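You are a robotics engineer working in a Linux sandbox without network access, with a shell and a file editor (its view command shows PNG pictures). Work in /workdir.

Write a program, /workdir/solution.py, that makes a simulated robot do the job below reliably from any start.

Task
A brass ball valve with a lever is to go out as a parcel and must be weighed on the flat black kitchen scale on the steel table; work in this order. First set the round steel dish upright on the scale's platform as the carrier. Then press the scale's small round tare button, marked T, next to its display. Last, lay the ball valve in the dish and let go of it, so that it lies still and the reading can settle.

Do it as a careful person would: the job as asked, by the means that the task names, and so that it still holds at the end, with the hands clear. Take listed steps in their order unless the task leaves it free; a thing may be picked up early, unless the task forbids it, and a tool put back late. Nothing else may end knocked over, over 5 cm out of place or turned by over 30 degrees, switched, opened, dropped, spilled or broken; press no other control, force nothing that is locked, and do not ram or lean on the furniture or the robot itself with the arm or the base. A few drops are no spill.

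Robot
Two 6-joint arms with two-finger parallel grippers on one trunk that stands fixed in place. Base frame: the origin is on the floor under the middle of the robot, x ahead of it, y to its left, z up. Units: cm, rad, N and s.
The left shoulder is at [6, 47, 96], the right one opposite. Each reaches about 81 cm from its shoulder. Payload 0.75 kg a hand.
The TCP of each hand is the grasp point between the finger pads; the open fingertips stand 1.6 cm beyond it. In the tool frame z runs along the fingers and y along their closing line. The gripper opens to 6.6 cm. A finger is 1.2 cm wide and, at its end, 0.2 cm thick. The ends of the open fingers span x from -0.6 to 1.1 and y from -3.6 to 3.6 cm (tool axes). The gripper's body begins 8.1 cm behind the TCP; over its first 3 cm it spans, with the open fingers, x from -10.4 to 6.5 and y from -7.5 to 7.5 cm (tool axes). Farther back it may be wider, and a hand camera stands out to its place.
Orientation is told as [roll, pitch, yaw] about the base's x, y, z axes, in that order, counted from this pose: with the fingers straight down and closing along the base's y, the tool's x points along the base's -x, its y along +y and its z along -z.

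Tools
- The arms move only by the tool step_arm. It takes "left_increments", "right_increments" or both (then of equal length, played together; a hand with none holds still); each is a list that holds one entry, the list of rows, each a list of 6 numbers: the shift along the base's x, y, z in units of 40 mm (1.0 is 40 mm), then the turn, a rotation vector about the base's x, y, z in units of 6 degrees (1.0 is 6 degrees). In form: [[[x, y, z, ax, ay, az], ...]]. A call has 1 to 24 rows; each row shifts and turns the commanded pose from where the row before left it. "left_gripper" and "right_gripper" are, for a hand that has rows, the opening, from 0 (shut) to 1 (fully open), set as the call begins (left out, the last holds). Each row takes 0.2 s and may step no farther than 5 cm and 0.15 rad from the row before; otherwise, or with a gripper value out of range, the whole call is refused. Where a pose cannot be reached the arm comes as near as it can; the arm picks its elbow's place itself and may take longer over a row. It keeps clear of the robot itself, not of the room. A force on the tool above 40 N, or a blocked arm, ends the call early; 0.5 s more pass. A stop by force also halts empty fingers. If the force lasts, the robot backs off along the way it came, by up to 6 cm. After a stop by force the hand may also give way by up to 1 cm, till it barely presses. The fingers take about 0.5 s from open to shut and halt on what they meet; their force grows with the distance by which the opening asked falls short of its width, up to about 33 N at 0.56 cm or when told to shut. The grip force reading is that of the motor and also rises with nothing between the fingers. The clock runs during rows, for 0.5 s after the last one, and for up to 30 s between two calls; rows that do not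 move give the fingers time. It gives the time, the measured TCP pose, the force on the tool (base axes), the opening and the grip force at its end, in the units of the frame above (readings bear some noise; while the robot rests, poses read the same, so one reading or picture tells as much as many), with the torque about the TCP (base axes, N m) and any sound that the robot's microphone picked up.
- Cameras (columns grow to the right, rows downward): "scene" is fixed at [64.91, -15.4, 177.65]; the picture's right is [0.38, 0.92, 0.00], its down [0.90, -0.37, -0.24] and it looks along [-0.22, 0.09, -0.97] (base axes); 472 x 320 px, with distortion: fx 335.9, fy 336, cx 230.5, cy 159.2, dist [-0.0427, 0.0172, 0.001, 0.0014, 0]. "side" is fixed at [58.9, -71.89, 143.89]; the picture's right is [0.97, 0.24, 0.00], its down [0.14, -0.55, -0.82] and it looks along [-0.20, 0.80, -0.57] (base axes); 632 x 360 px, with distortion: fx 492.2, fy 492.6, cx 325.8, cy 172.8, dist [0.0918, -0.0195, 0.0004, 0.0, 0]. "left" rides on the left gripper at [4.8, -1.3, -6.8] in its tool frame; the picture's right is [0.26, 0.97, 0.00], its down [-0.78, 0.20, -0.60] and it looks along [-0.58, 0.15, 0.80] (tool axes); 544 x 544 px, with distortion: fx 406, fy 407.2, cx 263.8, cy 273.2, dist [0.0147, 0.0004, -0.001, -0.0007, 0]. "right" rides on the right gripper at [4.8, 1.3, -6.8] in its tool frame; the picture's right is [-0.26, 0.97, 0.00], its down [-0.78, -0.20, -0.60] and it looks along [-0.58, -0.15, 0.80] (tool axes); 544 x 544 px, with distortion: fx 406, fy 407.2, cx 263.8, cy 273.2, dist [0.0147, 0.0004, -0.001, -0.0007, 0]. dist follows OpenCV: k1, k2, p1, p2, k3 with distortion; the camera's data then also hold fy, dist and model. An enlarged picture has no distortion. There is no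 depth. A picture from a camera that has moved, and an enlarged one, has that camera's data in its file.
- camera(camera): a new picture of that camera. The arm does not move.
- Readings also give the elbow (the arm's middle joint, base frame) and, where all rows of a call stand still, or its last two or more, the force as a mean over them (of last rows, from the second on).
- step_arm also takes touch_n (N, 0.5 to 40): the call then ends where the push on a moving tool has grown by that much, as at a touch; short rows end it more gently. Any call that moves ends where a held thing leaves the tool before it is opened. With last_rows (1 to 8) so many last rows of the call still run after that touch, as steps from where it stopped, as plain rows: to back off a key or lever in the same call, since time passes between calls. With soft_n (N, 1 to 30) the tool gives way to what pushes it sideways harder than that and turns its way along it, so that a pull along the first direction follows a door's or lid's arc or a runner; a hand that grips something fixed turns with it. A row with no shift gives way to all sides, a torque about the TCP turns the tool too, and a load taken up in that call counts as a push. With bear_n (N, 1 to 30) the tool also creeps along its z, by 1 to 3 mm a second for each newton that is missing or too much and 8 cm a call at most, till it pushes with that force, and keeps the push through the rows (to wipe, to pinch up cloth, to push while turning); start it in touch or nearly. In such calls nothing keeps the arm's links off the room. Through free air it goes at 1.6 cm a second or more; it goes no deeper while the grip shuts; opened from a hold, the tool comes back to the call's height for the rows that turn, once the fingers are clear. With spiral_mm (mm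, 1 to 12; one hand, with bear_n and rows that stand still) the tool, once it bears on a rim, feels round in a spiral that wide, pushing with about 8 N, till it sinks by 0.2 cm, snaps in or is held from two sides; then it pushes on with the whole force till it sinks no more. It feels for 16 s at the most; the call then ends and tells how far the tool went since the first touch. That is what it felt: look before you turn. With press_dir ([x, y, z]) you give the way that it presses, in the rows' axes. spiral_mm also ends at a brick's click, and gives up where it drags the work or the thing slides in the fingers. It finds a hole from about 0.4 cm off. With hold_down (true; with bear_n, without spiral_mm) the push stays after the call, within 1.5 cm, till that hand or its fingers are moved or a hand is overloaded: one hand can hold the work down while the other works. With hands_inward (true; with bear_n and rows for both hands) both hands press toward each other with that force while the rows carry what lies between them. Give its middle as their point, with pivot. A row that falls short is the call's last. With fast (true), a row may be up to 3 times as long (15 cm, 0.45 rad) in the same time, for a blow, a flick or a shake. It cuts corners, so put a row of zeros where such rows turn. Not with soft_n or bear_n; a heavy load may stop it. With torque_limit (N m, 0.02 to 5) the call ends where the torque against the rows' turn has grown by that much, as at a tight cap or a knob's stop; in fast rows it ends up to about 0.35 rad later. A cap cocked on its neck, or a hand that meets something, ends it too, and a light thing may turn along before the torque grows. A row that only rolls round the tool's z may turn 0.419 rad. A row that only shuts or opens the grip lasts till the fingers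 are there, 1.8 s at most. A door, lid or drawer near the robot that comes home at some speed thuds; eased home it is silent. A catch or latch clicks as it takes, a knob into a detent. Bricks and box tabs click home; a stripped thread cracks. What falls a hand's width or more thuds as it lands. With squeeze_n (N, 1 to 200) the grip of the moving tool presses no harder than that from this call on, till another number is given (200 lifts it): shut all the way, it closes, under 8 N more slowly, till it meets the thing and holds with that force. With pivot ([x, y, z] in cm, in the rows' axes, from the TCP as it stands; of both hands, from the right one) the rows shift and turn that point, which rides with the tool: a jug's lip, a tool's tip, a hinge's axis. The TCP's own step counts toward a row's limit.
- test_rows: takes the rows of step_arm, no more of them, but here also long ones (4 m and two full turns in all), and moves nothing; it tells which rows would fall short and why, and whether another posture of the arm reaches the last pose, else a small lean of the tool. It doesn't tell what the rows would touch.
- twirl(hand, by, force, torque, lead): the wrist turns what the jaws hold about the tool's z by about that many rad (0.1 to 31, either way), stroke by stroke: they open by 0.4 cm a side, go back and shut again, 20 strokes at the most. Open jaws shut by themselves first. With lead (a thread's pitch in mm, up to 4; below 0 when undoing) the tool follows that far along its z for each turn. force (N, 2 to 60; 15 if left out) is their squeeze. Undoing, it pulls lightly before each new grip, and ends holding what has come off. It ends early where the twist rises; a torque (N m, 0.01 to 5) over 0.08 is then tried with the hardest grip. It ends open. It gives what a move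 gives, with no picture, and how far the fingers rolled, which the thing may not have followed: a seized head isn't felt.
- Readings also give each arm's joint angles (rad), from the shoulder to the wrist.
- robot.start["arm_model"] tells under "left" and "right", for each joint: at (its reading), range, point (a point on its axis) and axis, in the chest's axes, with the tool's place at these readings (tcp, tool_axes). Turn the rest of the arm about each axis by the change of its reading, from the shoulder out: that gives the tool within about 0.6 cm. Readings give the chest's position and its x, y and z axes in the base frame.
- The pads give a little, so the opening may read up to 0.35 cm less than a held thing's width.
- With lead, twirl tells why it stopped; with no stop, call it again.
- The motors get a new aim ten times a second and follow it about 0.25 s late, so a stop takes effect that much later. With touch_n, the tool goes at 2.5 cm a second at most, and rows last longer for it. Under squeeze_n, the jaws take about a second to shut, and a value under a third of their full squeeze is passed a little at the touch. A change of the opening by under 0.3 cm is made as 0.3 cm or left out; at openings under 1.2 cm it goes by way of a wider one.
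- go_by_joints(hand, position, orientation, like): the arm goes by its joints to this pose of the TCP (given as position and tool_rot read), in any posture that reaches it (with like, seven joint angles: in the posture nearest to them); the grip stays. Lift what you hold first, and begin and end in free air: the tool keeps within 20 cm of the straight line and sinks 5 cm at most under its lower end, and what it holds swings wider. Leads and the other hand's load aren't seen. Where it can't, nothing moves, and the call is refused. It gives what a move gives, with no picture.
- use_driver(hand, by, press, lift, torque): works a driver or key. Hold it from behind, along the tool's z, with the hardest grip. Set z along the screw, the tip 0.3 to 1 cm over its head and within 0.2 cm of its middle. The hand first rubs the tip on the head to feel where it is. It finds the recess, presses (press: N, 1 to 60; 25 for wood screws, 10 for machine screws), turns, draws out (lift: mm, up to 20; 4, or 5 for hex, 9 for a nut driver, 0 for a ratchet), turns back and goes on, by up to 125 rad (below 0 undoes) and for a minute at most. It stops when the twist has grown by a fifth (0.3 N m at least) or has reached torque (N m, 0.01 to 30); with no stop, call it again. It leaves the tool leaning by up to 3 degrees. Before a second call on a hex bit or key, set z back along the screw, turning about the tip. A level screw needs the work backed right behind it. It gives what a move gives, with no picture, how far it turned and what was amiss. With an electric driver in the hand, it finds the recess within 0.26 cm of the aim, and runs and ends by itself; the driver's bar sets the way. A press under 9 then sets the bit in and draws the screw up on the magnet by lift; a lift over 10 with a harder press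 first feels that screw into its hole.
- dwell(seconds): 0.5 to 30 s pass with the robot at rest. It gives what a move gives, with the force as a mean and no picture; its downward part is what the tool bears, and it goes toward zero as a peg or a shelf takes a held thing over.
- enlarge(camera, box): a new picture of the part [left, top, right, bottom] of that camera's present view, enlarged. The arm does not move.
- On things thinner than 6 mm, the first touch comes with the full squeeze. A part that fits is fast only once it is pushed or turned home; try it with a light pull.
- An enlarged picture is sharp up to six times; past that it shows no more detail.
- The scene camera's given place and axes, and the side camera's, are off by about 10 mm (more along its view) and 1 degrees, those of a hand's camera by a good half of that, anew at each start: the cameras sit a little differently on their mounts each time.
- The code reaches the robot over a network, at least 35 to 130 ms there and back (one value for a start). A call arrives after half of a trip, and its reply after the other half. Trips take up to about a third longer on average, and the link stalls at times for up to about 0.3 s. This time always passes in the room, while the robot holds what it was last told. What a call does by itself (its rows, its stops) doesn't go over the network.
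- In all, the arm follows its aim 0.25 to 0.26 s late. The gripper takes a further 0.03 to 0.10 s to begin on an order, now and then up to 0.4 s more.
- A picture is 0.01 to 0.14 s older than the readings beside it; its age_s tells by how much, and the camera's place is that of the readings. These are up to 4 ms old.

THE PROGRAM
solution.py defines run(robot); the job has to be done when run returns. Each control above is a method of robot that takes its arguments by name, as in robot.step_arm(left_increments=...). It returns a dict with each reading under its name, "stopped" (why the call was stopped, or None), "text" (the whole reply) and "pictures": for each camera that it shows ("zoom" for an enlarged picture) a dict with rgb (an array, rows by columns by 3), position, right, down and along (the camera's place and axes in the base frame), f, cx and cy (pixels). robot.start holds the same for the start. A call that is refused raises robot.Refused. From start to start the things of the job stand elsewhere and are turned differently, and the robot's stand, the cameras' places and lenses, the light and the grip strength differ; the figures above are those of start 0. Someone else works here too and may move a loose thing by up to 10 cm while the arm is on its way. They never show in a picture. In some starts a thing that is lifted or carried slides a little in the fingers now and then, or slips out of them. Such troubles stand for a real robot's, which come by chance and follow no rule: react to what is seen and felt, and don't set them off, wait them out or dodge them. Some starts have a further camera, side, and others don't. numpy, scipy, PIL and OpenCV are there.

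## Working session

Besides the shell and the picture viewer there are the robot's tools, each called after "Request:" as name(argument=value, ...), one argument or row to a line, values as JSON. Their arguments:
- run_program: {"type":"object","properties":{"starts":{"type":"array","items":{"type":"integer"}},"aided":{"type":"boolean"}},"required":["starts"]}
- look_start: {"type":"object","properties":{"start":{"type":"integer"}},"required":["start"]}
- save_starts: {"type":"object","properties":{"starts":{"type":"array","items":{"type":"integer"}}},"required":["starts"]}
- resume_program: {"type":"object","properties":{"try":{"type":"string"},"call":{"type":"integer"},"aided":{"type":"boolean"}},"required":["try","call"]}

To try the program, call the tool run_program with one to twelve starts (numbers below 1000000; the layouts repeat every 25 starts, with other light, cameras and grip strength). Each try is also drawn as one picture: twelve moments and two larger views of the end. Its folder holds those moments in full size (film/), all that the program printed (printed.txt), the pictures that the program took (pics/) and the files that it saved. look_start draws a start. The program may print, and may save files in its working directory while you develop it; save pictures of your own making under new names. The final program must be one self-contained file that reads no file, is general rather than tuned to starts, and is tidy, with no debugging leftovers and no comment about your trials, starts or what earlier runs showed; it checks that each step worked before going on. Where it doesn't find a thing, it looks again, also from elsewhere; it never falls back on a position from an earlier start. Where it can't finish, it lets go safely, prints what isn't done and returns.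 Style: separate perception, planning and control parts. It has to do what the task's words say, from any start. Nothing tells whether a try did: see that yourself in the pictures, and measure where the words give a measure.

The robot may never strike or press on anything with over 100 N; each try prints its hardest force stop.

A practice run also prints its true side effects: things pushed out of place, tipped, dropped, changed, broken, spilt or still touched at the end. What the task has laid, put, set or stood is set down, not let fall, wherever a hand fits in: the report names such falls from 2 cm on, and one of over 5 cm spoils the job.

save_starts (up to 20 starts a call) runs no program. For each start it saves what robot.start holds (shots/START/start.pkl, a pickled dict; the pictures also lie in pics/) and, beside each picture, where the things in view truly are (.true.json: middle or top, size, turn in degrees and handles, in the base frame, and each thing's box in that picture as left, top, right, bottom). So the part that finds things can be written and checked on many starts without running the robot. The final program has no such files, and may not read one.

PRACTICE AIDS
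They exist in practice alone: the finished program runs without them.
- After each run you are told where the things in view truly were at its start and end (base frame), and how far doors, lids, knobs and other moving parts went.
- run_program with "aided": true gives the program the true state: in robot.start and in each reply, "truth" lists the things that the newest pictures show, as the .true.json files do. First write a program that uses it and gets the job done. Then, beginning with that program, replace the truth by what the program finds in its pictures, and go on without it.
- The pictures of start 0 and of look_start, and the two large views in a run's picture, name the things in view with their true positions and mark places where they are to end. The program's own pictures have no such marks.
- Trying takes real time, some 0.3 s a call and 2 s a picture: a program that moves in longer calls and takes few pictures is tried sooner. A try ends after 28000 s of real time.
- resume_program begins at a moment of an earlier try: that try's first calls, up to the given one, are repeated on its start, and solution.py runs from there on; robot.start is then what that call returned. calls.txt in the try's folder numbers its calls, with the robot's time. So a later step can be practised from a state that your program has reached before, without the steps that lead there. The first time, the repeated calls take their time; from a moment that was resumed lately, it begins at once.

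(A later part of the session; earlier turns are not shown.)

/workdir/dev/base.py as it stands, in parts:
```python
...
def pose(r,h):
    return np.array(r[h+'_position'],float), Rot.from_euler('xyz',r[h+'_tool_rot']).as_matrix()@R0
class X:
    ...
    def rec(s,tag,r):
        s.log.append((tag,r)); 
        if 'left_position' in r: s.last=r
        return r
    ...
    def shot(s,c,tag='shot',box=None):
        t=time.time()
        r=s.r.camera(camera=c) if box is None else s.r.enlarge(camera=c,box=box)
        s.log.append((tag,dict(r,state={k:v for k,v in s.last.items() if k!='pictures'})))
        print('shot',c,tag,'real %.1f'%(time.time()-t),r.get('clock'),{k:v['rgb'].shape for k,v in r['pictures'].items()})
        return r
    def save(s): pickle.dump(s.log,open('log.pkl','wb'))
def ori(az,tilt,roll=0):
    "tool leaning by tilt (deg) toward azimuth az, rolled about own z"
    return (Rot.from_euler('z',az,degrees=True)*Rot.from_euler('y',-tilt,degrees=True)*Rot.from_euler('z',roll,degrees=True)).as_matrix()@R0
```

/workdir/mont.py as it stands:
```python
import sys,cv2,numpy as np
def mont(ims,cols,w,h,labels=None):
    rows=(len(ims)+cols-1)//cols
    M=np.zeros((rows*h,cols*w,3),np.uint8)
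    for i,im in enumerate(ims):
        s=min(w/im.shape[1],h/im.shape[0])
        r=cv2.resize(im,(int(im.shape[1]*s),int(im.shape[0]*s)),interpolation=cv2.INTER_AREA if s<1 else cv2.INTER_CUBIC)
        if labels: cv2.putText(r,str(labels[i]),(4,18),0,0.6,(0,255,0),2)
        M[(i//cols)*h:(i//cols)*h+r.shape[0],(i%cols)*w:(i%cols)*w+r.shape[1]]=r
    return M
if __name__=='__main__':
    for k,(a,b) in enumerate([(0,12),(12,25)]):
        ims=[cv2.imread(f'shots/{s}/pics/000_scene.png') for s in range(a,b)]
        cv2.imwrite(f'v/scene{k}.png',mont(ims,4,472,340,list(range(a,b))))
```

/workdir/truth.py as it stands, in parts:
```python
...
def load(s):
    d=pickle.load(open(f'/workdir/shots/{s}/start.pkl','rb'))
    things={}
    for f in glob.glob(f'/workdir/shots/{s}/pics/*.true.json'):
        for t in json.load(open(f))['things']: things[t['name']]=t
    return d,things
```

```bash
cd /workdir; sed -e "s/, ('button.*//" -e 's/real [0-9.]* //' runs/005_start25/printed.txt | grep -v '^shot' | head -72 | cut -c1-200; python3 - <<'E'
from mont import *
import pickle
log=pickle.load(open('runs/005_start25/log.pkl','rb'))
a=[(tag,list(r['pictures'].values())[0]['rgb'][...,::-1].copy()) for tag,r in log if r.get('pictures')]
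cv2.imwrite('v/a.png',mont([i for t,i in a],4,450,360,[t for t,i in a]))
E
```

```text
go left t 2.8 err [ 0.24 -0.19  0.31] [-0.5  0.8  0. ] F [10.6, -7.5, 6.2] w 6.6 0.1 None []
go left t 3.8 err [-0.01  0.14  0.03] [0.  0.1 0. ] F [10.7, -4.4, 6.5] w 6.6 0.0 None []
go right t 6.3 err [-0.4  -0.04  0.09] [0.4 0.5 0. ] F [-22.7, -15.5, -3.2] w 0.0 20.3 None []
go right t 7.5 err [ 0.12 -0.05  0.03] [0.1 0.1 0. ] F [-11.4, -8.5, 0.2] w 0.0 20.7 None []
table 8.5 [50.28, -13.91, 88.9] [0.004, -0.01, 0.524] F [3.7, 2.0, 5.8] [-0.25, 0.35, 0.04] w 0.0 20.6 None []
table 9.5 [50.26, -13.97, 88.49] [0.004, -0.01, 0.524] F [3.1, 2.8, 7.0] [-0.25, 0.33, -0.02] w 0.0 20.5 None []
table 10.5 [50.29, -13.94, 87.94] [0.004, -0.012, 0.524] F [2.9, 2.3, 6.5] [-0.24, 0.34, 0.03] w 0.0 20.7 None []
table 11.4 [50.28, -13.94, 87.45] [0.004, -0.01, 0.524] F [4.5, 3.3, 5.5] [-0.28, 0.39, 0.05] w 0.0 19.8 None []
table 12.4 [50.26, -13.95, 86.91] [0.004, -0.01, 0.524] F [3.5, 4.1, 5.4] [-0.26, 0.39, -0.02] w 0.0 20.4 None []
table 13.4 [50.28, -13.94, 86.59] [0.004, -0.012, 0.524] F [6.7, 4.8, 11.8] [-0.29, 0.47, 0.0] w 0.0 20.5 None []
table 14.4 [50.3, -13.94, 86.58] [0.003, -0.014, 0.523] F [10.6, 7.0, 19.2] [-0.42, 0.59, 0.01] w 0.0 20.4 None []
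table 15.3 [50.29, -13.95, 86.58] [0.003, -0.021, 0.524] F [8.7, 7.5, 21.5] [-0.44, 0.63, 0.01] w 0.0 20.5 None []
table 16.3 [50.3, -13.96, 86.58] [0.005, -0.026, 0.523] F [5.4, 4.2, 24.9] [-0.52, 0.68, -0.01] w 0.0 20.2 None []
up 17.7 [49.98, -14.16, 87.95] [0.002, 0.014, 0.524] F [-13.7, -9.4, -4.9] [0.24, -0.32, 0.01] w 0.0 20.3 None ['left_mean force: [5.98, -2.6, 1.89]', 'right_mean force: [-13.85, -10.19, -4.54]']
touch3 18.9 [50.1, -14.08, 87.92] [0.002, 0.007, 0.524] F [-6.6, -5.3, -3.1] [0.27, -0.35, 0.01] w 0.0 20.7 stopped in row 3 (right hand): the force on the tool changed by as much as was asked; the co
after 19.7 [50.1, -14.08, 87.93] [0.002, 0.007, 0.524] F [-6.0, -4.6, -2.6] [0.26, -0.3, -0.04] w 0.0 20.1 None ['left_mean force: [0.02, -1.15, 1.04]', 'right_mean force: [-6.24, -4.4, -2.61]']
go right t 20.9 err [ 0.02 -0.2  -0.93] [-0.6  0.9  0. ] F [-0.9, -2.4, -5.0] w 0.0 20.5 None []
go right t 21.8 err [ 0.01 -0.13 -0.67] [-0.6  0.7 -0.1] F [12.0, 8.7, -4.6] w 0.0 20.8 None []
touch6 22.9 [50.08, -14.0, 88.43] [-0.002, 0.005, 0.522] F [17.4, 12.8, 2.5] [-0.18, 0.4, 0.02] w 0.0 19.9 stopped in row 3 (right hand): the force on the tool changed by as much as was asked; the com
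after 23.7 [49.98, -13.98, 87.83] [-0.002, 0.002, 0.522] F [21.2, 15.1, 0.2] [-0.23, 0.33, 0.02] w 0.0 20.8 None ['left_mean force: [-0.09, -0.67, 0.62]', 'right_mean force: [19.91, 13.97, 1.18]']
go right t 24.9 err [-0.12 -0.05 -0.79] [-0.5  0.6 -0.1] F [6.0, 5.3, -6.7] w 0.0 20.1 None []
go right t 25.8 err [-0.08  0.05 -0.09] [ 0.1  0.1 -0.2] F [2.9, 2.8, -7.7] w 0.0 20.5 None []
go right t 27.6 err [0.66 0.54 1.12] [ 0.9 -0.9  0.3] F [16.8, 12.7, 1.9] w 3.3 0.1 None []
go right t 28.6 err [-0.1  -0.09  0.08] [-0.1  0.2 -0.1] F [15.8, 10.3, 1.4] w 3.3 0.1 None []
go right t 32.4 err [-0.16 -0.09  1.15] [0.8 3.3 0.5] F [11.6, 8.9, 0.7] w 3.3 0.0 None []
go right t 33.4 err [ 0.02 -0.07  0.14] [ 0.3 -0.2  0. ] F [12.1, 6.3, 3.0] w 3.3 0.0 None []
go right t 35.0 err [-0.09  0.05  0.83] [ 0.9 -1.5 -0.1] F [2.2, -0.1, 7.5] w 3.3 0.0 None []
go right t 36.0 err [-0.29 -0.1  -0.35] [-0.3  0.2  0.3] F [-8.7, -6.1, -1.0] w 3.3 0.0 None []
shut 37.8 [33.57, -27.2, 87.99] [-0.222, 0.0, 2.191] F [-8.0, -3.5, 4.0] [0.02, -0.46, 0.06] w 0.31 26.9 None ['left_mean force: [-0.2, -0.55, -0.02]', 'right_mean force: [-7.74, -4.06, 2.9]']
lift 39.7 [33.35, -27.45, 90.02] [-0.18, 0.0, 2.189] F [3.1, 3.5, -12.8] [-0.03, 0.0, 0.08] w 0.26 27.1 None ['left_mean force: [-0.31, -0.35, 0.21]', 'right_mean force: [1.44, 1.92, -13.42]']
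   TRUTH [('s dish', [39.1, -23.8, 88.2], -27.0, 8, None)
go right t 41.8 err [ 0.23 -0.11  0.83] [ 0.9 -0.6 -0.4] F [-9.8, -8.5, -4.1] w 0.26 27.3 None []
go right t 42.8 err [0.05 0.   0.15] [ 0.1 -0.2  0.1] F [-10.5, -11.7, -4.2] w 0.26 27.2 None []
   TRUTH [('s dish', [42.3, -10.2, 90.0], -13.0, 5, None)
down 43.8 [37.68, -15.23, 91.14] [-0.23, 0.002, 2.445] F [-2.8, -2.7, 4.6] [-0.41, 0.49, 0.0] w 0.26 27.1 None []
   TRUTH [('s dish', [42.4, -10.1, 89.7], -13.0, 5, None)
down 44.8 [37.81, -15.11, 90.78] [-0.235, 0.002, 2.445] F [2.7, 0.9, 4.8] [-0.46, 0.46, -0.03] w 0.26 26.7 None []
   TRUTH [('s dish', [42.5, -10.0, 89.4], -13.0, 5, None)
down 45.8 [37.81, -15.07, 90.29] [-0.235, 0.002, 2.443] F [3.1, 1.8, 5.2] [-0.46, 0.49, -0.02] w 0.26 27.1 None []
   TRUTH [('s dish', [42.5, -10.0, 88.9], -13.0, 5, None)
down 46.7 [37.83, -15.11, 89.84] [-0.237, 0.003, 2.443] F [1.4, 1.6, 4.5] [-0.47, 0.44, 0.0] w 0.26 27.2 None []
   TRUTH [('s dish', [42.5, -10.0, 88.4], -13.0, 5, None)
down 47.7 [37.77, -15.14, 89.31] [-0.237, 0.003, 2.443] F [1.8, 1.9, 4.6] [-0.47, 0.46, 0.01] w 0.26 26.9 None []
   TRUTH [('s dish', [42.5, -10.0, 87.9], -13.0, 5, None)
down 48.7 [37.8, -15.09, 88.82] [-0.237, 0.003, 2.443] F [2.5, 1.6, 3.6] [-0.41, 0.4, -0.01] w 0.26 27.4 None []
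   TRUTH [('s dish', [42.5, -10.0, 87.4], -13.0, 5, None)
down 49.7 [37.8, -15.04, 88.57] [-0.243, 0.004, 2.444] F [2.4, 0.4, 7.2] [-0.31, 0.29, 0.02] w 0.26 27.1 None []
   TRUTH [('s dish', [42.5, -9.9, 87.3], -13.0, 3, None)
down 50.6 [37.89, -15.0, 88.26] [-0.248, 0.003, 2.444] F [1.1, 0.1, 7.8] [-0.17, 0.17, 0.0] w 0.26 27.4 None []
   TRUTH [('s dish', [42.6, -9.9, 87.2], -13.0, 2, None)
down 51.6 [37.89, -15.0, 87.9] [-0.25, 0.005, 2.444] F [-0.4, 0.1, 12.1] [-0.09, 0.2, 0.0] w 0.27 27.3 None []
   TRUTH [('s dish', [42.6, -9.9, 87.1], -13.0, 0, None)
   TRUTH [('s dish', [42.6, -9.9, 87.1], -13.0, 0, None)
relax 52.7 [37.8, -15.09, 87.94] [-0.243, 0.003, 2.444] F [-3.8, -5.8, -2.1] [0.57, -0.53, -0.02] w 0.29 27.3 None []
open 54.9 [37.79, -15.07, 87.95] [-0.243, 0.002, 2.444] F [1.3, 2.0, 0.5] [-0.25, 0.21, 0.0] w 3.3 0.0 None ['left_mean force: [-0.35, -0.04, -0.08]', 'right_mean force: [1.55, 2.27, 1.1]']
back 56.2 [36.53, -16.26, 93.47] [-0.208, -0.002, 2.449] F [0.1, 0.0, -9.3] [0.29, -0.25, -0.02] w 3.3 0.0 None []
   TRUTH [('s dish', [42.5, -9.9, 87.1], -13.0, 0, None)
go right t 60.9 err [0.31 0.39 0.52] [-4.1  1.4  0.5] F [0.4, 0.6, -8.2] w 6.6 0.0 None []
go right t 61.9 err [ 0.14 -0.04  0.49] [ 0.3 -0.3 -0.8] F [13.7, 8.3, 7.2] w 6.6 0.1 None []
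go left t 65.2 err [ 0.04  0.27 -0.42] [0.  0.3 0.3] F [-12.2, 14.3, -4.8] w 0.0 21.8 None []
go left t 66.2 err [-0.08 -0.08 -0.02] [ 0.1  0.2 -0. ] F [-18.9, 21.5, -9.6] w 0.0 21.4 None []
go left t 68.0 err [-0.32  0.12 -1.86] [ 1.4  1.3 -0.3] F [17.2, -19.3, -0.6] w 0.0 21.7 None []
go left t 69.0 err [-0.15  0.03 -0.61] [ 0.5  0.4 -0.1] F [2.3, -2.8, -7.7] w 0.0 21.7 None []
press 70.0 [43.65, 5.33, 90.12] [0.002, -0.089, -0.787] F [16.5, -18.3, -0.2] [0.29, 0.14, -0.05] w 0.0 21.2 None []
   TRUTH [('s dish', [42.5, -9.9, 87.1], -13.0, 0, None)
press 71.1 [43.7, 5.3, 89.92] [0.002, -0.093, -0.787] F [12.8, -15.7, -0.3] [0.13, 0.1, -0.04] w 0.0 21.5 None []
   TRUTH [('s dish', [42.5, -9.9, 87.1], -13.0, 0, None)
press 72.1 [43.7, 5.31, 89.79] [0.001, -0.094, -0.787] F [14.0, -15.5, 1.4] [0.26, 0.24, -0.01] w 0.0 21.3 None []
   TRUTH [('s dish', [42.5, -9.9, 87.1], -13.0, 0, None)
press 73.0 [43.73, 5.26, 89.51] [0.002, -0.101, -0.787] F [12.0, -14.0, 2.3] [0.21, 0.23, 0.04] w 0.0 21.2 None []
   TRUTH [('s dish', [42.5, -9.9, 87.1], -13.0, 0, None)
press 74.1 [43.71, 5.32, 89.15] [0.002, -0.099, -0.787] F [6.8, -7.4, 0.1] [0.2, 0.18, 0.0] w 0.0 21.5 None []
```

View /workdir/v/a.png

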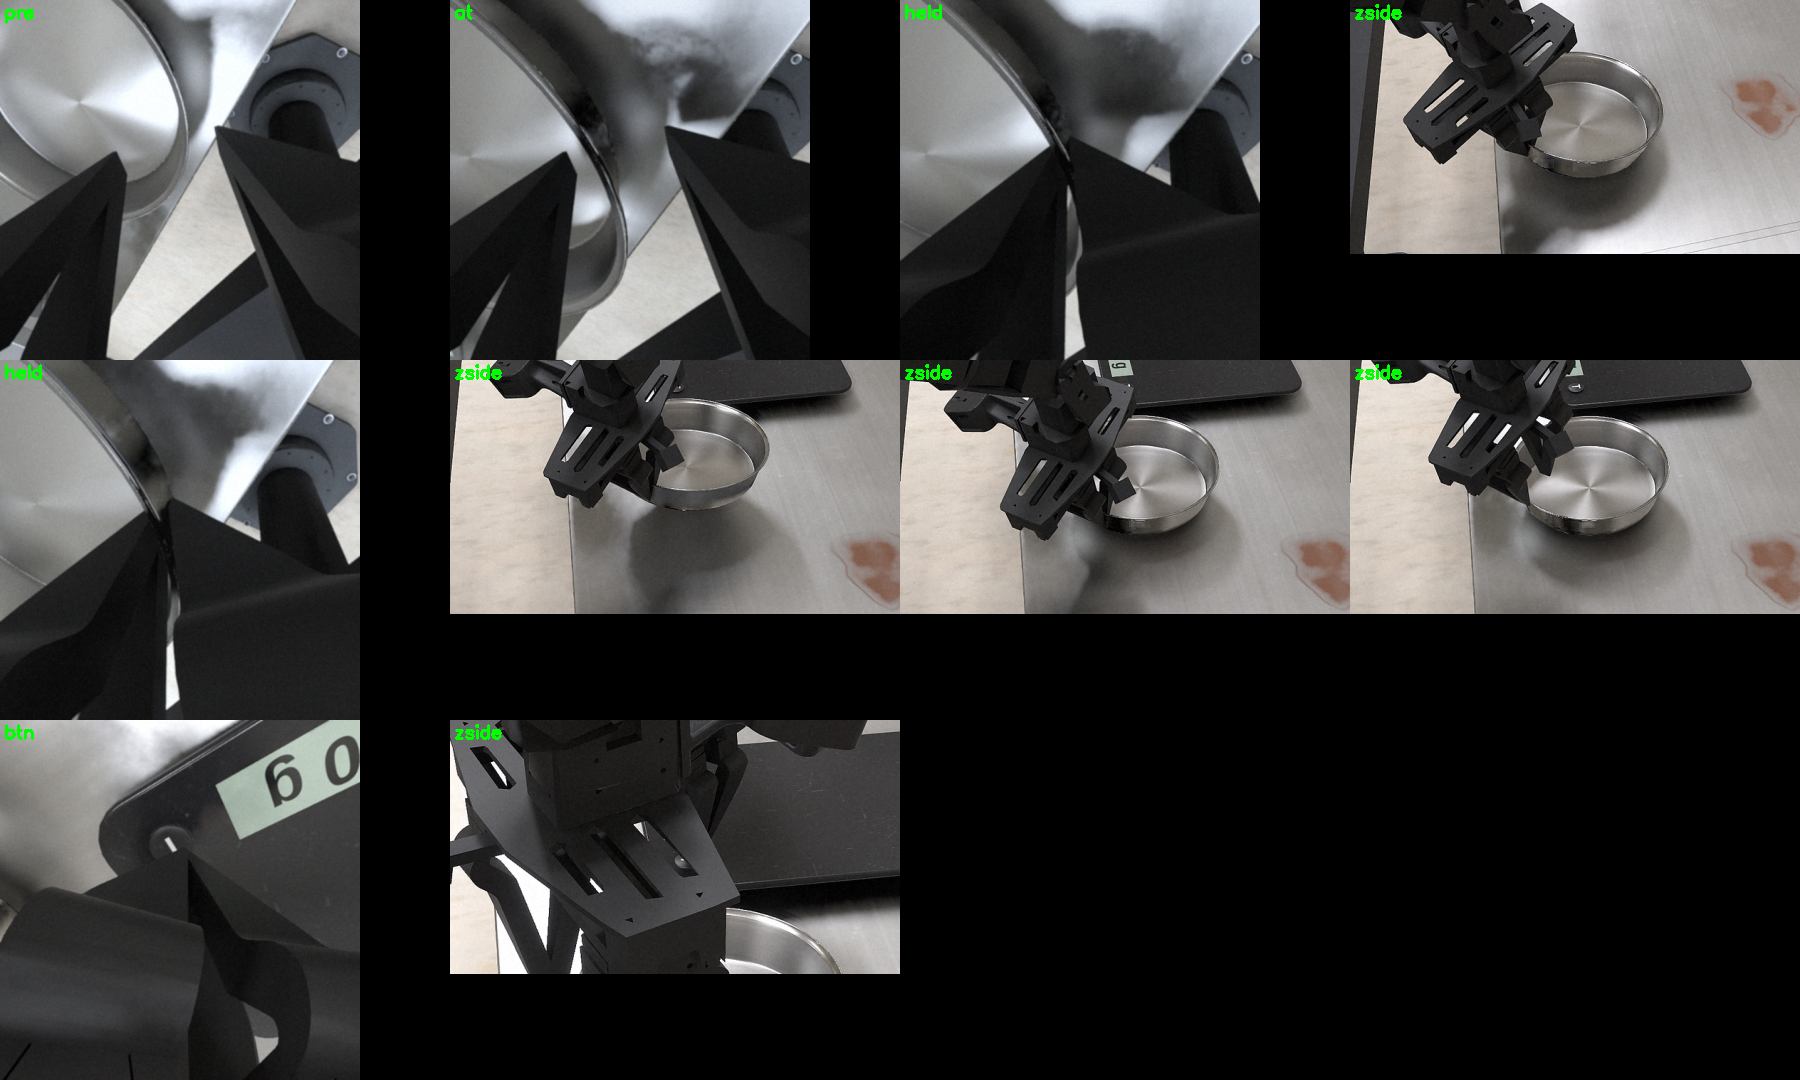

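```bash
cd /workdir
cat > dev/kin.py <<'E'
import numpy as np
from scipy.spatial.transform import Rotation as Rot
L1,L2,L3=30.585,30.005,19.97
SH={'left':np.array([6,47,96.]),'right':np.array([6,-47,96.])}
def Ry(a): return Rot.from_rotvec([0,a,0]).as_matrix()
def Rz(a): return Rot.from_rotvec([0,0,a]).as_matrix()
def Rx(a): return Rot.from_rotvec([a,0,0]).as_matrix()
C=np.array([[0,0,1.],[0,1,0],[-1,0,0]]) # tool axes in the last link (x along fingers)
def fk(h,q):
    A=Rz(q[0]); U=A@Ry(-q[1]); F=U@Ry(q[2]); G=F@Rx(q[3]); W=G@Ry(q[4]); T=W@Rx(q[5])
    e=SH[h]+L1*U[:,0]; w=e+L2*F[:,0]; p=w+L3*T[:,0]
    ax=[np.array([0,0,1.]),-A[:,1],A[:,1],F[:,0],G[:,1],T[:,0]]; pt=[SH[h],SH[h],e,w,w,w]
    J=np.array([np.r_[np.cross(a,p-o)/100,a] for a,o in zip(ax,pt)]).T
    return p,T@C,J
def ik(h,p,R):
    w=p-L3*R[:,2]-SH[h]; d=min(np.linalg.norm(w),L1+L2-1e-3)
    a=np.arctan2(w[1],w[0]); el=np.arctan2(w[2],np.hypot(w[0],w[1]))
    s=el+np.arccos((L1**2+d*d-L2**2)/(2*L1*d)); b=np.pi-np.arccos((L1**2+L2**2-d*d)/(2*L1*L2))
    M=(Rz(a)@Ry(b-s)).T@R@C.T
    return np.array([a,s,b,np.arctan2(M[1,0],-M[2,0]),np.arccos(M[0,0]),np.arctan2(M[0,1],M[0,2])])
E
cat > dev/a6.py <<'E'
import sys; sys.path.insert(0,'dev'); sys.path.insert(0,'.')
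from kin import *; from base import pose,ori; from truth import load
import pickle
np.set_printoptions(precision=3,suppress=True,linewidth=200)
out={}
for run in ['003_start0','004_start10','005_start25']:
    log=pickle.load(open(f'runs/{run}/log.pkl','rb'))
    for h in('left','right'):
        Q=[];TAU=[];QR=[]
        for tag,r in log:
            if 'clock' not in r: continue
            p,R=pose(r,h); q=ik(h,p,R); p2,R2,J=fk(h,q)
            Q.append(q);TAU.append(J.T@np.r_[r[h+'_contact_force'],r[h+'_wrist_torque']]);QR.append(np.array(r[h+'_joint angles'])[[0,1,3,4,5,6]])
        Q=np.array(Q);TAU=np.array(TAU);dQ=np.diff(Q,axis=0);T=TAU[1:]
        print(run,h,Q[5],QR[5],np.abs(p2-p).max(),np.abs(R2-R).max())
        for j in range(6):
            up=dQ[:,j]>.03; dn=dQ[:,j]<-.03
            if up.any() and dn.any(): print('   j',j,'up',np.percentile(T[up,j],[10,50,90]),'dn',np.percentile(T[dn,j],[10,50,90]))
E
python3 dev/a6.py
```

```text
003_start0 left [-0.701  0.484  0.182 -0.073  1.947 -0.724] [0.702 0.892 0.375 0.073 1.95  0.723] 2.842170943040401e-14 1.8735013540549517e-16
   j 0 up [-0.53   0.007  0.171] dn [0.277 0.442 0.606]
   j 1 up [-0.114  0.57   1.223] dn [-1.93  -0.196  1.56 ]
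   j 2 up [-5.887 -4.477 -2.988] dn [1.171 2.268 4.807]
   j 3 up [-0.126 -0.023  0.06 ] dn [-0.126 -0.117 -0.109]
   j 4 up [-1.163  2.217  4.071] dn [-4.911 -3.314 -1.13 ]
   j 5 up [-0.034 -0.02   0.022] dn [-0.009 -0.006  0.045]
003_start0 right [ 0.856  1.428  1.218 -0.004  1.788  0.855] [ 0.855 -0.052  1.414 -0.003  1.789  0.853] 1.7053025658242404e-13 2.220446049250313e-16
   j 0 up [0.024 0.024 0.024] dn [0.119 0.363 0.607]
   j 1 up [-1.256 -0.648 -0.039] dn [-0.866  1.025  2.124]
   j 2 up [-3.938 -2.033  0.591] dn [-0.634  0.948  4.848]
   j 3 up [-0.404 -0.246 -0.089] dn [-0.213  0.084  0.253]
   j 4 up [-1.705  0.501  2.557] dn [-2.098  0.161  1.572]
   j 5 up [0.025 0.036 0.047] dn [-0.006  0.035  0.081]
004_start10 left [-0.577  1.525  1.339 -0.003  1.755 -0.574] [ 0.576 -0.148  1.534  0.003  1.756  0.572] 1.4210854715202004e-14 2.220446049250313e-16
   j 0 up [-0.819 -0.217  0.459] dn [0.109 0.683 1.257]
   j 1 up [-3.257 -1.554 -0.638] dn [-3.374 -1.811 -0.592]
   j 2 up [-4.371 -2.999  1.463] dn [1.339 5.514 6.379]
   j 3 up [-0.197 -0.073  0.106] dn [-0.111 -0.052  0.01 ]
   j 4 up [0.299 3.093 5.145] dn [-3.06  -0.887  4.13 ]
   j 5 up [-0.051 -0.018  0.056] dn [-0.063 -0.05   0.013]
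004_start10 right [0.511 1.058 1.16  0.    1.469 0.511] [0.511 0.318 1.354 0.    1.471 0.511] 0.0 2.220446049250313e-16
   j 0 up [-0.591 -0.022  0.586] dn [0.244 0.256 1.006]
   j 1 up [-2.105 -0.79   0.649] dn [-2.643 -1.053  0.986]
   j 2 up [-5.346 -3.985  4.549] dn [-0.438  3.57   6.024]
   j 3 up [-0.311  0.114  0.241] dn [-0.271 -0.033  0.188]
   j 4 up [-0.338  1.869  4.497] dn [-3.923 -1.703  3.234]
   j 5 up [-0.036 -0.018  0.04 ] dn [-0.026  0.016  0.05 ]
005_start25 left [-0.496  1.728  1.603  0.001  1.699 -0.495] [ 0.496 -0.354  1.799  0.     1.698  0.494] 1.4210854715202004e-14 6.661338147750939e-16
   j 0 up [-0.248 -0.248 -0.248] dn [0.393 0.393 0.393]
   j 1 up [0.127 0.127 0.127] dn [-1.831 -1.831 -1.831]
   j 2 up [-5.409 -3.775 -3.712] dn [4.146 4.807 5.921]
   j 4 up [-0.995  3.854  5.186] dn [-4.759 -4.759 -4.759]
   j 5 up [-0.034 -0.034 -0.034] dn [0.02 0.02 0.02]
005_start25 right [0.64  0.593 0.747 0.003 1.406 0.116] [0.641 0.782 0.942 0.002 1.407 0.115] 7.105427357601002e-15 1.1102230246251565e-16
   j 0 up [0.414 0.414 0.414] dn [0.121 0.258 0.586]
   j 1 up [-3.847 -1.262  0.597] dn [-2.915 -1.532  1.341]
   j 2 up [-5.34  -4.794 -3.377] dn [1.908 3.862 6.283]
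   j 3 up [-0.027 -0.021  0.099] dn [-0.201 -0.019  0.163]
   j 4 up [-2.568 -0.218  2.712] dn [-2.646 -2.341  2.9  ]
   j 5 up [-0.009  0.004  0.017] dn [-0.043 -0.007  0.04 ]
```

```bash
cd /workdir; cat > dev/base2.py <<'E'
class Y(X):
    def __init__(s,robot):
        super().__init__(robot); s.cmd={h:pose(robot.start,h) for h in('left','right')}
    def to(s,h,p,R,tag='to',step=3.0,astep=.12,grip=None,hold=0,quiet=False,**kw):
        p0,Ra=s.cmd[h]; d=np.array(p)-p0; w=Rot.from_matrix(R@Ra.T).as_rotvec()
        n=int(max(1,np.ceil(np.linalg.norm(d)/step),np.ceil(np.linalg.norm(w)/astep)))
        rows=[list(map(float,np.r_[d/n/4,w/n/np.radians(6)]))]*n+[[0.]*6]*hold
        s.cmd[h]=(np.array(p,float),R)
        for i in range(0,len(rows),24):
            a={h+'_increments':[rows[i:i+24]]}
            if grip is not None: a[h+'_gripper']=grip
            r=s.r.step_arm(**a,**kw); r=s.rec(tag,dict(r,cmd=s.cmd[h],hand=h,hold=hold,n=n))
        q,Q=pose(r,h)
        if not quiet: print(tag,h,r['clock'],'at',q,'err',np.round(q-p,2),np.round(np.degrees(Rot.from_matrix(Q@R.T).as_rotvec()),1),'F',r[h+'_contact_force'],'w',r[h+'_gripper_width'],r['stopped'],
            [(t['name'][-5:],t.get('centre'),t.get('yaw'),t.get('tilt'),t.get('now')) for t in r.get('truth',[]) if 'valve' in t['name']])
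        return r
    def zoom(s,name,P,half):
        c=s.r.start['pictures'][name]
        q=np.array(P)-c['position']; z=q@c['along']; u=c['cx']+c['f']*(q@c['right'])/z; v=c['cy']+c['f']*(q@c['down'])/z
        h=half*c['f']/z; H,W=c['rgb'].shape[:2]
        b=[int(max(0,u-h*W/H)),int(max(0,v-h)),int(min(W,u+h*W/H)),int(min(H,v+h))]
        return s.shot(name,'z'+name,b)
E
cat > dev/e4.py <<'E'
def run(robot):
    x=Y(robot); rng=np.random.default_rng(0)
    try:
        x.to('left',[28,35,110],ori(0,0))
        for h,p,o in [('left',[42,10,96],(-45,10)),('left',[58,10,95],(-35,35)),('left',[28,35,110],None),('right',[38,-25,96],(35,13,90)),('right',[55,-15,98],(30,20)),('right',[68,-15,97],(27,52))]:
            if o is None: x.to(h,p,ori(0,0)); continue
            R=ori(*o); x.to(h,p,R,hold=3,quiet=True,tag='id')
            for i in range(12):
                a=[.6,1.2,.3][i%3]
                x.to(h,np.array(p)+rng.uniform(-a,a,3)*[1,1,2],Rot.from_rotvec(rng.uniform(-a,a,3)*.04).as_matrix()@R,hold=[0,2][i%2],quiet=True,tag='id')
                if i%4==0: x.to(h,*x.cmd[h],hold=2,quiet=True,tag='rest')
    finally: x.save()
E
cat dev/base.py dev/base2.py dev/e4.py > solution.py
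```

```text
(no output)
```

Request:
run_program(
  starts=[32],
  aided=true,
)

```text
start 32: the program ran to its end; ended at 103 s after 82 calls; force stops 0; side effects: none; picture: runs/006_start32/film.png
truly, at the start (base frame, cm): steel parts dish middle [43.7, -15.1, 87.1], turned -55.0 degrees; kitchen scale pan top [53.8, 8.9, 86.8], turned -90.0 degrees; kitchen scale tare button middle [43.4, 3.4, 86.9], slid to -0.0 (shut 0.0, open 0.2); ball valve middle [67.8, -7.7, 87.2], turned 125.0 degrees; kitchen scale middle [52.0, 8.9, 85.9], turned -90.0 degrees; washing-up liquid middle [72.0, -35.1, 96.2], turned -90.0 degrees; ball valve lever middle [66.9, -6.5, 89.8], turned to 0.0 degrees (shut 90.0, open 0.0); stirring rod middle [50.0, -56.5, 85.3], turned 4.0 degrees
truly, at the end (base frame, cm): steel parts dish middle [43.7, -15.1, 87.1], turned -55.0 degrees; kitchen scale pan top [53.8, 8.9, 86.8], turned -90.0 degrees; kitchen scale tare button middle [43.4, 3.4, 86.9], slid to -0.0 (shut 0.0, open 0.2); ball valve middle [67.8, -7.7, 87.2], turned 125.0 degrees; ball valve lever middle [66.9, -6.5, 89.8], turned to 0.0 degrees (shut 90.0, open 0.0); washing-up liquid middle [72.0, -35.1, 96.2], turned -90.0 degrees; kitchen scale middle [52.0, 8.9, 85.9], turned -90.0 degrees
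truly, parts that move: kitchen scale tare button slides from 0 (shut) to 2 (open) mm: -0 at the start, -0 to -0 on the way, -0 at the end; ball valve lever turns from 90 (shut) to 0 (open) degrees: 0 at the start, 0 to 0 on the way, 0 at the end
to left 2.4 at [ 28.43  34.8  110.37] err [ 0.43 -0.2   0.37] [-0.5  0.3  0. ] F [9.9, -6.0, 7.4] w 6.6 None [('valve', [67.8, -7.7, 87.2], 125.0, 0, None), ('lever', [66.9, -6.5, 89.8], None, None, 0.0)]
to left 43.9 at [ 28.39  34.93 110.5 ] err [ 0.39 -0.07  0.5 ] [-0.8 -0.1 -0.2] F [9.6, -6.1, 6.6] w 6.6 None [('valve', [67.8, -7.7, 87.2], 125.0, 0, None), ('lever', [66.9, -6.5, 89.8], None, None, 0.0)]
```

```bash
cd /workdir; cat > dev/a7.py <<'E'
import sys; sys.path.insert(0,'dev'); sys.path.insert(0,'.')
from kin import *; from base import pose,ori
import pickle
np.set_printoptions(precision=1,suppress=True,linewidth=200)
log=pickle.load(open('runs/006_start32/log.pkl','rb'))
prev=None
for i,(tag,r) in enumerate(log):
    h=r['hand']; q=ik(h,*pose(r,h)); qc=ik(h,*r['cmd'])
    if prev is not None and (1<=i<=17 or 34<=i<=42 or i>=66): print(tag[:2],h[0],r['hold'],'q',np.round(q[[1,2,4]],2).tolist(),'dq',(q-prev)*1000,'cmd-q',(qc-q)*1000,'dp',np.round(r['cmd'][0]-pose(r,h)[0],2).tolist(),np.array(r[h+'_contact_force']))
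    prev=q
E
python3 dev/a7.py
```

```text
id l 3 q [0.93, 1.08, 1.26] dq [-300.9 -778.1 -489.5   -4.6 -449.9  485.3] cmd-q [ -9.   -9.9  -6.8  17.7 -16.4  -9.1] dp [0.25, -0.44, -0.23] [-13.6  13.7  -4.3]
id l 0 q [0.92, 1.09, 1.22] dq [  3.  -11.    1.5 -25.3 -33.   -2.7] cmd-q [ -4.1 -12.9   7.   16.8 -18.9 -13.5] dp [0.2, -0.06, -0.84] [ 2.8 -3.8  6.9]
re l 2 q [0.92, 1.09, 1.22] dq [-0.7  0.5  3.9  0.5 -3.5 -2.7] cmd-q [ -3.4 -13.4   3.1  16.3 -15.4 -10.8] dp [0.24, -0.06, -0.75] [ 2.4 -2.5  6. ]
id l 2 q [0.9, 1.03, 1.34] dq [  5.3 -17.8 -63.9  17.9 116.8  64. ] cmd-q [ -5.1  -9.3  -5.7  23.2 -16.1  -7.4] dp [0.46, -0.19, -0.26] [-16.4  15.9  -5.8]
id l 0 q [0.9, 1.04, 1.28] dq [ -2.   -0.2  15.6 -10.6 -56.5 -42.5] cmd-q [-10.8   6.7   7.6  22.5 -23.  -20.5] dp [0.09, -0.28, 0.17] [ 9.7 -8.8  4.9]
id l 2 q [0.9, 1.11, 1.21] dq [ -1.9  -1.   70.9  -5.1 -69.3  -8.8] cmd-q [-10.7  20.9   6.6  21.7 -18.2 -17.9] dp [0.05, -0.25, 0.91] [ 14.3 -14.2   2.3]
id l 0 q [0.9, 0.95, 1.39] dq [  -9.1   -3.8 -163.6   36.6  183.   -25.2] cmd-q [-12.2 -16.8 -21.4  26.3   2.1 -14.6] dp [0.24, -0.41, -0.17] [-15.7  16.1  -7.7]
re l 2 q [0.9, 0.94, 1.4] dq [ 0.4 -0.7 -3.5 -0.1  2.8  0.4] cmd-q [-12.6 -16.1 -17.9  26.4  -0.7 -15.1] dp [0.21, -0.41, -0.24] [-14.9  16.1  -6.6]
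id l 2 q [0.89, 1.07, 1.25] dq [   1.4   -3.2  125.2  -10.2 -145.3   24.6] cmd-q [ -5.8  17.1   4.8  16.5 -15.  -12.4] dp [0.14, -0.13, 0.77] [ 12.9 -15.1   3.4]
id l 0 q [0.91, 1.07, 1.27] dq [ 10.5  15.3   0.1 -16.   20.5  13.9] cmd-q [ -5.8  32.    4.5  18.9 -11.7  -9.6] dp [0.12, -0.03, 1.52] [ 7.7 -8.8 -3.1]
id l 2 q [0.91, 1.07, 1.26] dq [-25.8   3.    1.1  56.3 -16.4 -53.4] cmd-q [-11.4 -17.1 -19.4  26.   -5.9 -18.3] dp [0.34, -0.5, -0.21] [-10.5  10.7  -1.4]
id l 0 q [0.91, 1.09, 1.26] dq [ 18.5  -0.2  15.  -53.5   0.1  47.7] cmd-q [-4.3 21.4 -1.1 13.1 -9.3 -7.1] dp [0.17, -0.13, 1.15] [ 15.1 -16.7   2.6]
re l 2 q [0.91, 1.09, 1.25] dq [ 1.5  1.7  2.9 -3.4 -2.2  2.6] cmd-q [-5.8 19.7 -4.  16.5 -7.1 -9.8] dp [0.18, -0.16, 1.15] [ 14.2 -14.8   1.3]
id l 2 q [0.91, 1.08, 1.25] dq [-15.6  -0.9  -4.1  26.7   0.   -3.9] cmd-q [ -9.9   0.7 -16.4  22.7 -11.2 -19.8] dp [0.37, -0.51, 0.61] [-8.   9.3 -4.3]
id l 0 q [0.91, 1.11, 1.2] dq [ -3.2  -0.2  23.6   1.1 -56.9 -40.9] cmd-q [-14.3 -12.9   1.1  30.9 -17.4 -28.5] dp [0.08, -0.33, -0.63] [ 5.6 -4.4  5.9]
id l 2 q [0.91, 1.11, 1.23] dq [ 19.2  -0.2   1.1 -25.   31.5  25.2] cmd-q [ -6.6  22.4  -4.4  19.7  -7.  -12.4] dp [0.21, -0.16, 1.31] [ 4.8 -6.8 -4.1]
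id l 3 q [0.74, 0.92, 0.8] dq [ 178.2 -167.1 -188.4   -4.1 -423.1   31.2] cmd-q [ -8.8 -14.5 -22.2  36.7 -13.5 -36.1] dp [0.54, -0.42, 0.13] [-19.7  12.4  -2.4]
id r 3 q [1.34, 1.7, 1.03] dq [ 1077.4  -376.    128.2    37.7  -677.4 -1117.8] cmd-q [  9.1  25.3  18.8 -23.5 -38.8  19. ] dp [0.19, 0.07, 0.53] [12.8  9.5  2.2]
id r 0 q [1.34, 1.72, 0.99] dq [  3.7  -0.2  18.2   5.9 -40.  -13.3] cmd-q [ 11.   12.9  26.4 -13.8 -49.3  15.5] dp [0.02, 0.24, -0.14] [9.5 5.3 4.9]
re r 2 q [1.34, 1.72, 0.98] dq [ 0.5  0.1  2.  -0.1 -1.8  0.5] cmd-q [ 10.5  12.8  24.5 -13.7 -47.5  15. ] dp [0.05, 0.24, -0.09] [7.2 4.1 4.5]
id r 2 q [1.36, 1.81, 0.92] dq [  1.4  22.9  81.5   2.6 -60.4  -7.6] cmd-q [ 13.   25.8  23.  -29.1 -45.3  27.7] dp [0.14, 0.13, 0.44] [13.1  9.2  0.8]
id r 0 q [1.36, 1.71, 1.03] dq [ -6.3  -1.  -97.6 -17.7 109.9  14.2] cmd-q [  6.1   3.6  -1.2 -25.7 -26.8  27.3] dp [0.58, 0.15, 0.29] [-8.2 -5.1 -6.1]
id r 2 q [1.36, 1.69, 1.05] dq [ 17.1  -0.3 -19.1  -6.3  13.6  10.6] cmd-q [ 12.1   3.5  10.7 -24.5 -41.   22.4] dp [0.37, 0.32, -0.04] [-4.7 -3.9 -2. ]
id r 0 q [1.36, 1.72, 0.96] dq [-41.2  -2.   27.9  45.9 -82.5 -18.4] cmd-q [  7.4  -4.9  27.1 -18.5 -50.3  22.5] dp [0.14, 0.05, -0.85] [2.4 2.5 7.4]
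re r 2 q [1.36, 1.72, 0.96] dq [-2.  -0.6  2.5  2.5 -3.  -1. ] cmd-q [  9.3  -4.3  24.7 -21.  -47.3  23.5] dp [0.13, 0.09, -0.76] [0.7 2.4 6.9]
id r 2 q [1.36, 1.7, 1.03] dq [ 16.2   0.2 -21.9 -15.5  71.9  -5. ] cmd-q [ 11.4  -1.9   8.  -19.8 -34.7  17.3] dp [0.31, 0.32, -0.2] [-12.7  -7.9  -6. ]
id r 3 q [0.65, 0.84, 0.49] dq [ -99.2 -100.5   39.6   23.6 -707.   -56.7] cmd-q [  3.3  -8.8 -28.7 -30.1   7.4  26.5] dp [0.4, 0.15, 0.57] [-21.8 -10.1  -0.3]
id r 0 q [0.65, 0.84, 0.49] dq [ -2.5  -0.7  -0.9 -15.7   0.2   2.9] cmd-q [  2.4  -7.2 -21.6 -38.6  10.3  30.2] dp [0.32, -0.06, 0.32] [-10.2  -3.5   1.5]
re r 2 q [0.65, 0.84, 0.49] dq [-0.3 -0.3 -0.2  0.4 -0.1 -0.5] cmd-q [  2.7  -6.9 -21.4 -39.   10.4  30.7] dp [0.31, -0.05, 0.33] [-9.2 -5.2  1.4]
id r 2 q [0.64, 0.87, 0.43] dq [  -8.5  -12.3   24.4  161.4  -53.3 -129.9] cmd-q [  0.2  -7.8 -10.5 -27.9   7.   27.7] dp [0.18, -0.13, -0.21] [5.8 3.5 7.3]
id r 0 q [0.64, 0.84, 0.46] dq [   3.2   -1.6  -22.6 -115.4   25.    97.1] cmd-q [  6.7  -8.2 -36.7 -33.   27.6  28.9] dp [0.2, 0.31, 0.64] [-23.9 -12.7  -1.3]
id r 2 q [0.64, 0.82, 0.49] dq [ 13.7  -0.6 -22.2 -69.8  35.3  62.7] cmd-q [  8.2  10.2 -35.3 -32.8  21.8  29.2] dp [0.18, 0.37, 1.98] [-13.9  -8.5  -6.7]
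id r 0 q [0.62, 0.75, 0.57] dq [ -0.4 -19.1 -72.6 -19.9  76.7  11.9] cmd-q [  1.6 -11.5 -35.8 -28.1  24.2  27.6] dp [0.36, -0.06, 0.45] [-26.  -13.5  -3.5]
re r 2 q [0.61, 0.73, 0.58] dq [ -0.6  -5.8 -13.7   0.2  14.    2.3] cmd-q [  2.3  -5.7 -22.1 -28.3  10.2  25.2] dp [0.29, -0.04, 0.45] [-25.6 -13.2  -3.5]
id r 2 q [0.61, 0.82, 0.5] dq [  0.1   1.6  85.7  33.5 -86.6 -14.1] cmd-q [  5.8  29.5 -14.8 -26.8  12.8  26.9] dp [0.03, 0.18, 2.53] [25.8 13.4  0.6]
id r 0 q [0.61, 0.85, 0.45] dq [ -7.3   0.9  26.6  16.2 -46.8 -19.4] cmd-q [  1.9  21.7 -15.3 -23.3   7.9  21.6] dp [0.22, 0.03, 2.08] [21.1 11.7  0.3]
id r 2 q [0.62, 0.81, 0.47] dq [ -16.3    0.5  -35.3   38.8   23.4 -118.7] cmd-q [  3.3   4.4 -40.2 -38.7  29.2  35.6] dp [0.35, 0.05, 1.66] [-19.4  -8.4  -5.3]
id r 0 q [0.62, 0.84, 0.46] dq [ 11.7   0.4  26.   -9.5 -18.8  70.7] cmd-q [  9.1  22.7 -17.  -45.1  14.7  49.6] dp [0.01, 0.27, 2.12] [23.1 10.6  1.2]
re r 2 q [0.62, 0.84, 0.45] dq [ 0.5  0.7  3.2 -1.2 -0.6  3.9] cmd-q [  8.5  22.1 -20.2 -43.9  15.3  45.7] dp [0.07, 0.27, 2.21] [21.7 10.6  1.2]
id r 2 q [0.62, 0.82, 0.48] dq [  8.5  -0.4 -17.2 -61.   28.2  49.6] cmd-q [  6.5  16.5 -39.3 -20.2  27.2  17.9] dp [0.21, 0.39, 2.51] [-11.7  -6.7  -7. ]
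id r 0 q [0.62, 0.74, 0.59] dq [ 17.   -0.7 -80.1   2.2 102.3  -4.7] cmd-q [  6.3  13.7 -37.8 -20.3  24.6  18.5] dp [0.14, 0.3, 2.29] [-13.5  -8.   -6.8]
id r 2 q [0.62, 0.86, 0.47] dq [ -18.5    9.   111.7   36.8 -119.6   -4.1] cmd-q [  3.3  35.7 -17.2 -29.9  11.8  28.6] dp [0.18, 0.05, 3.07] [28.2 15.6 -0.6]
```

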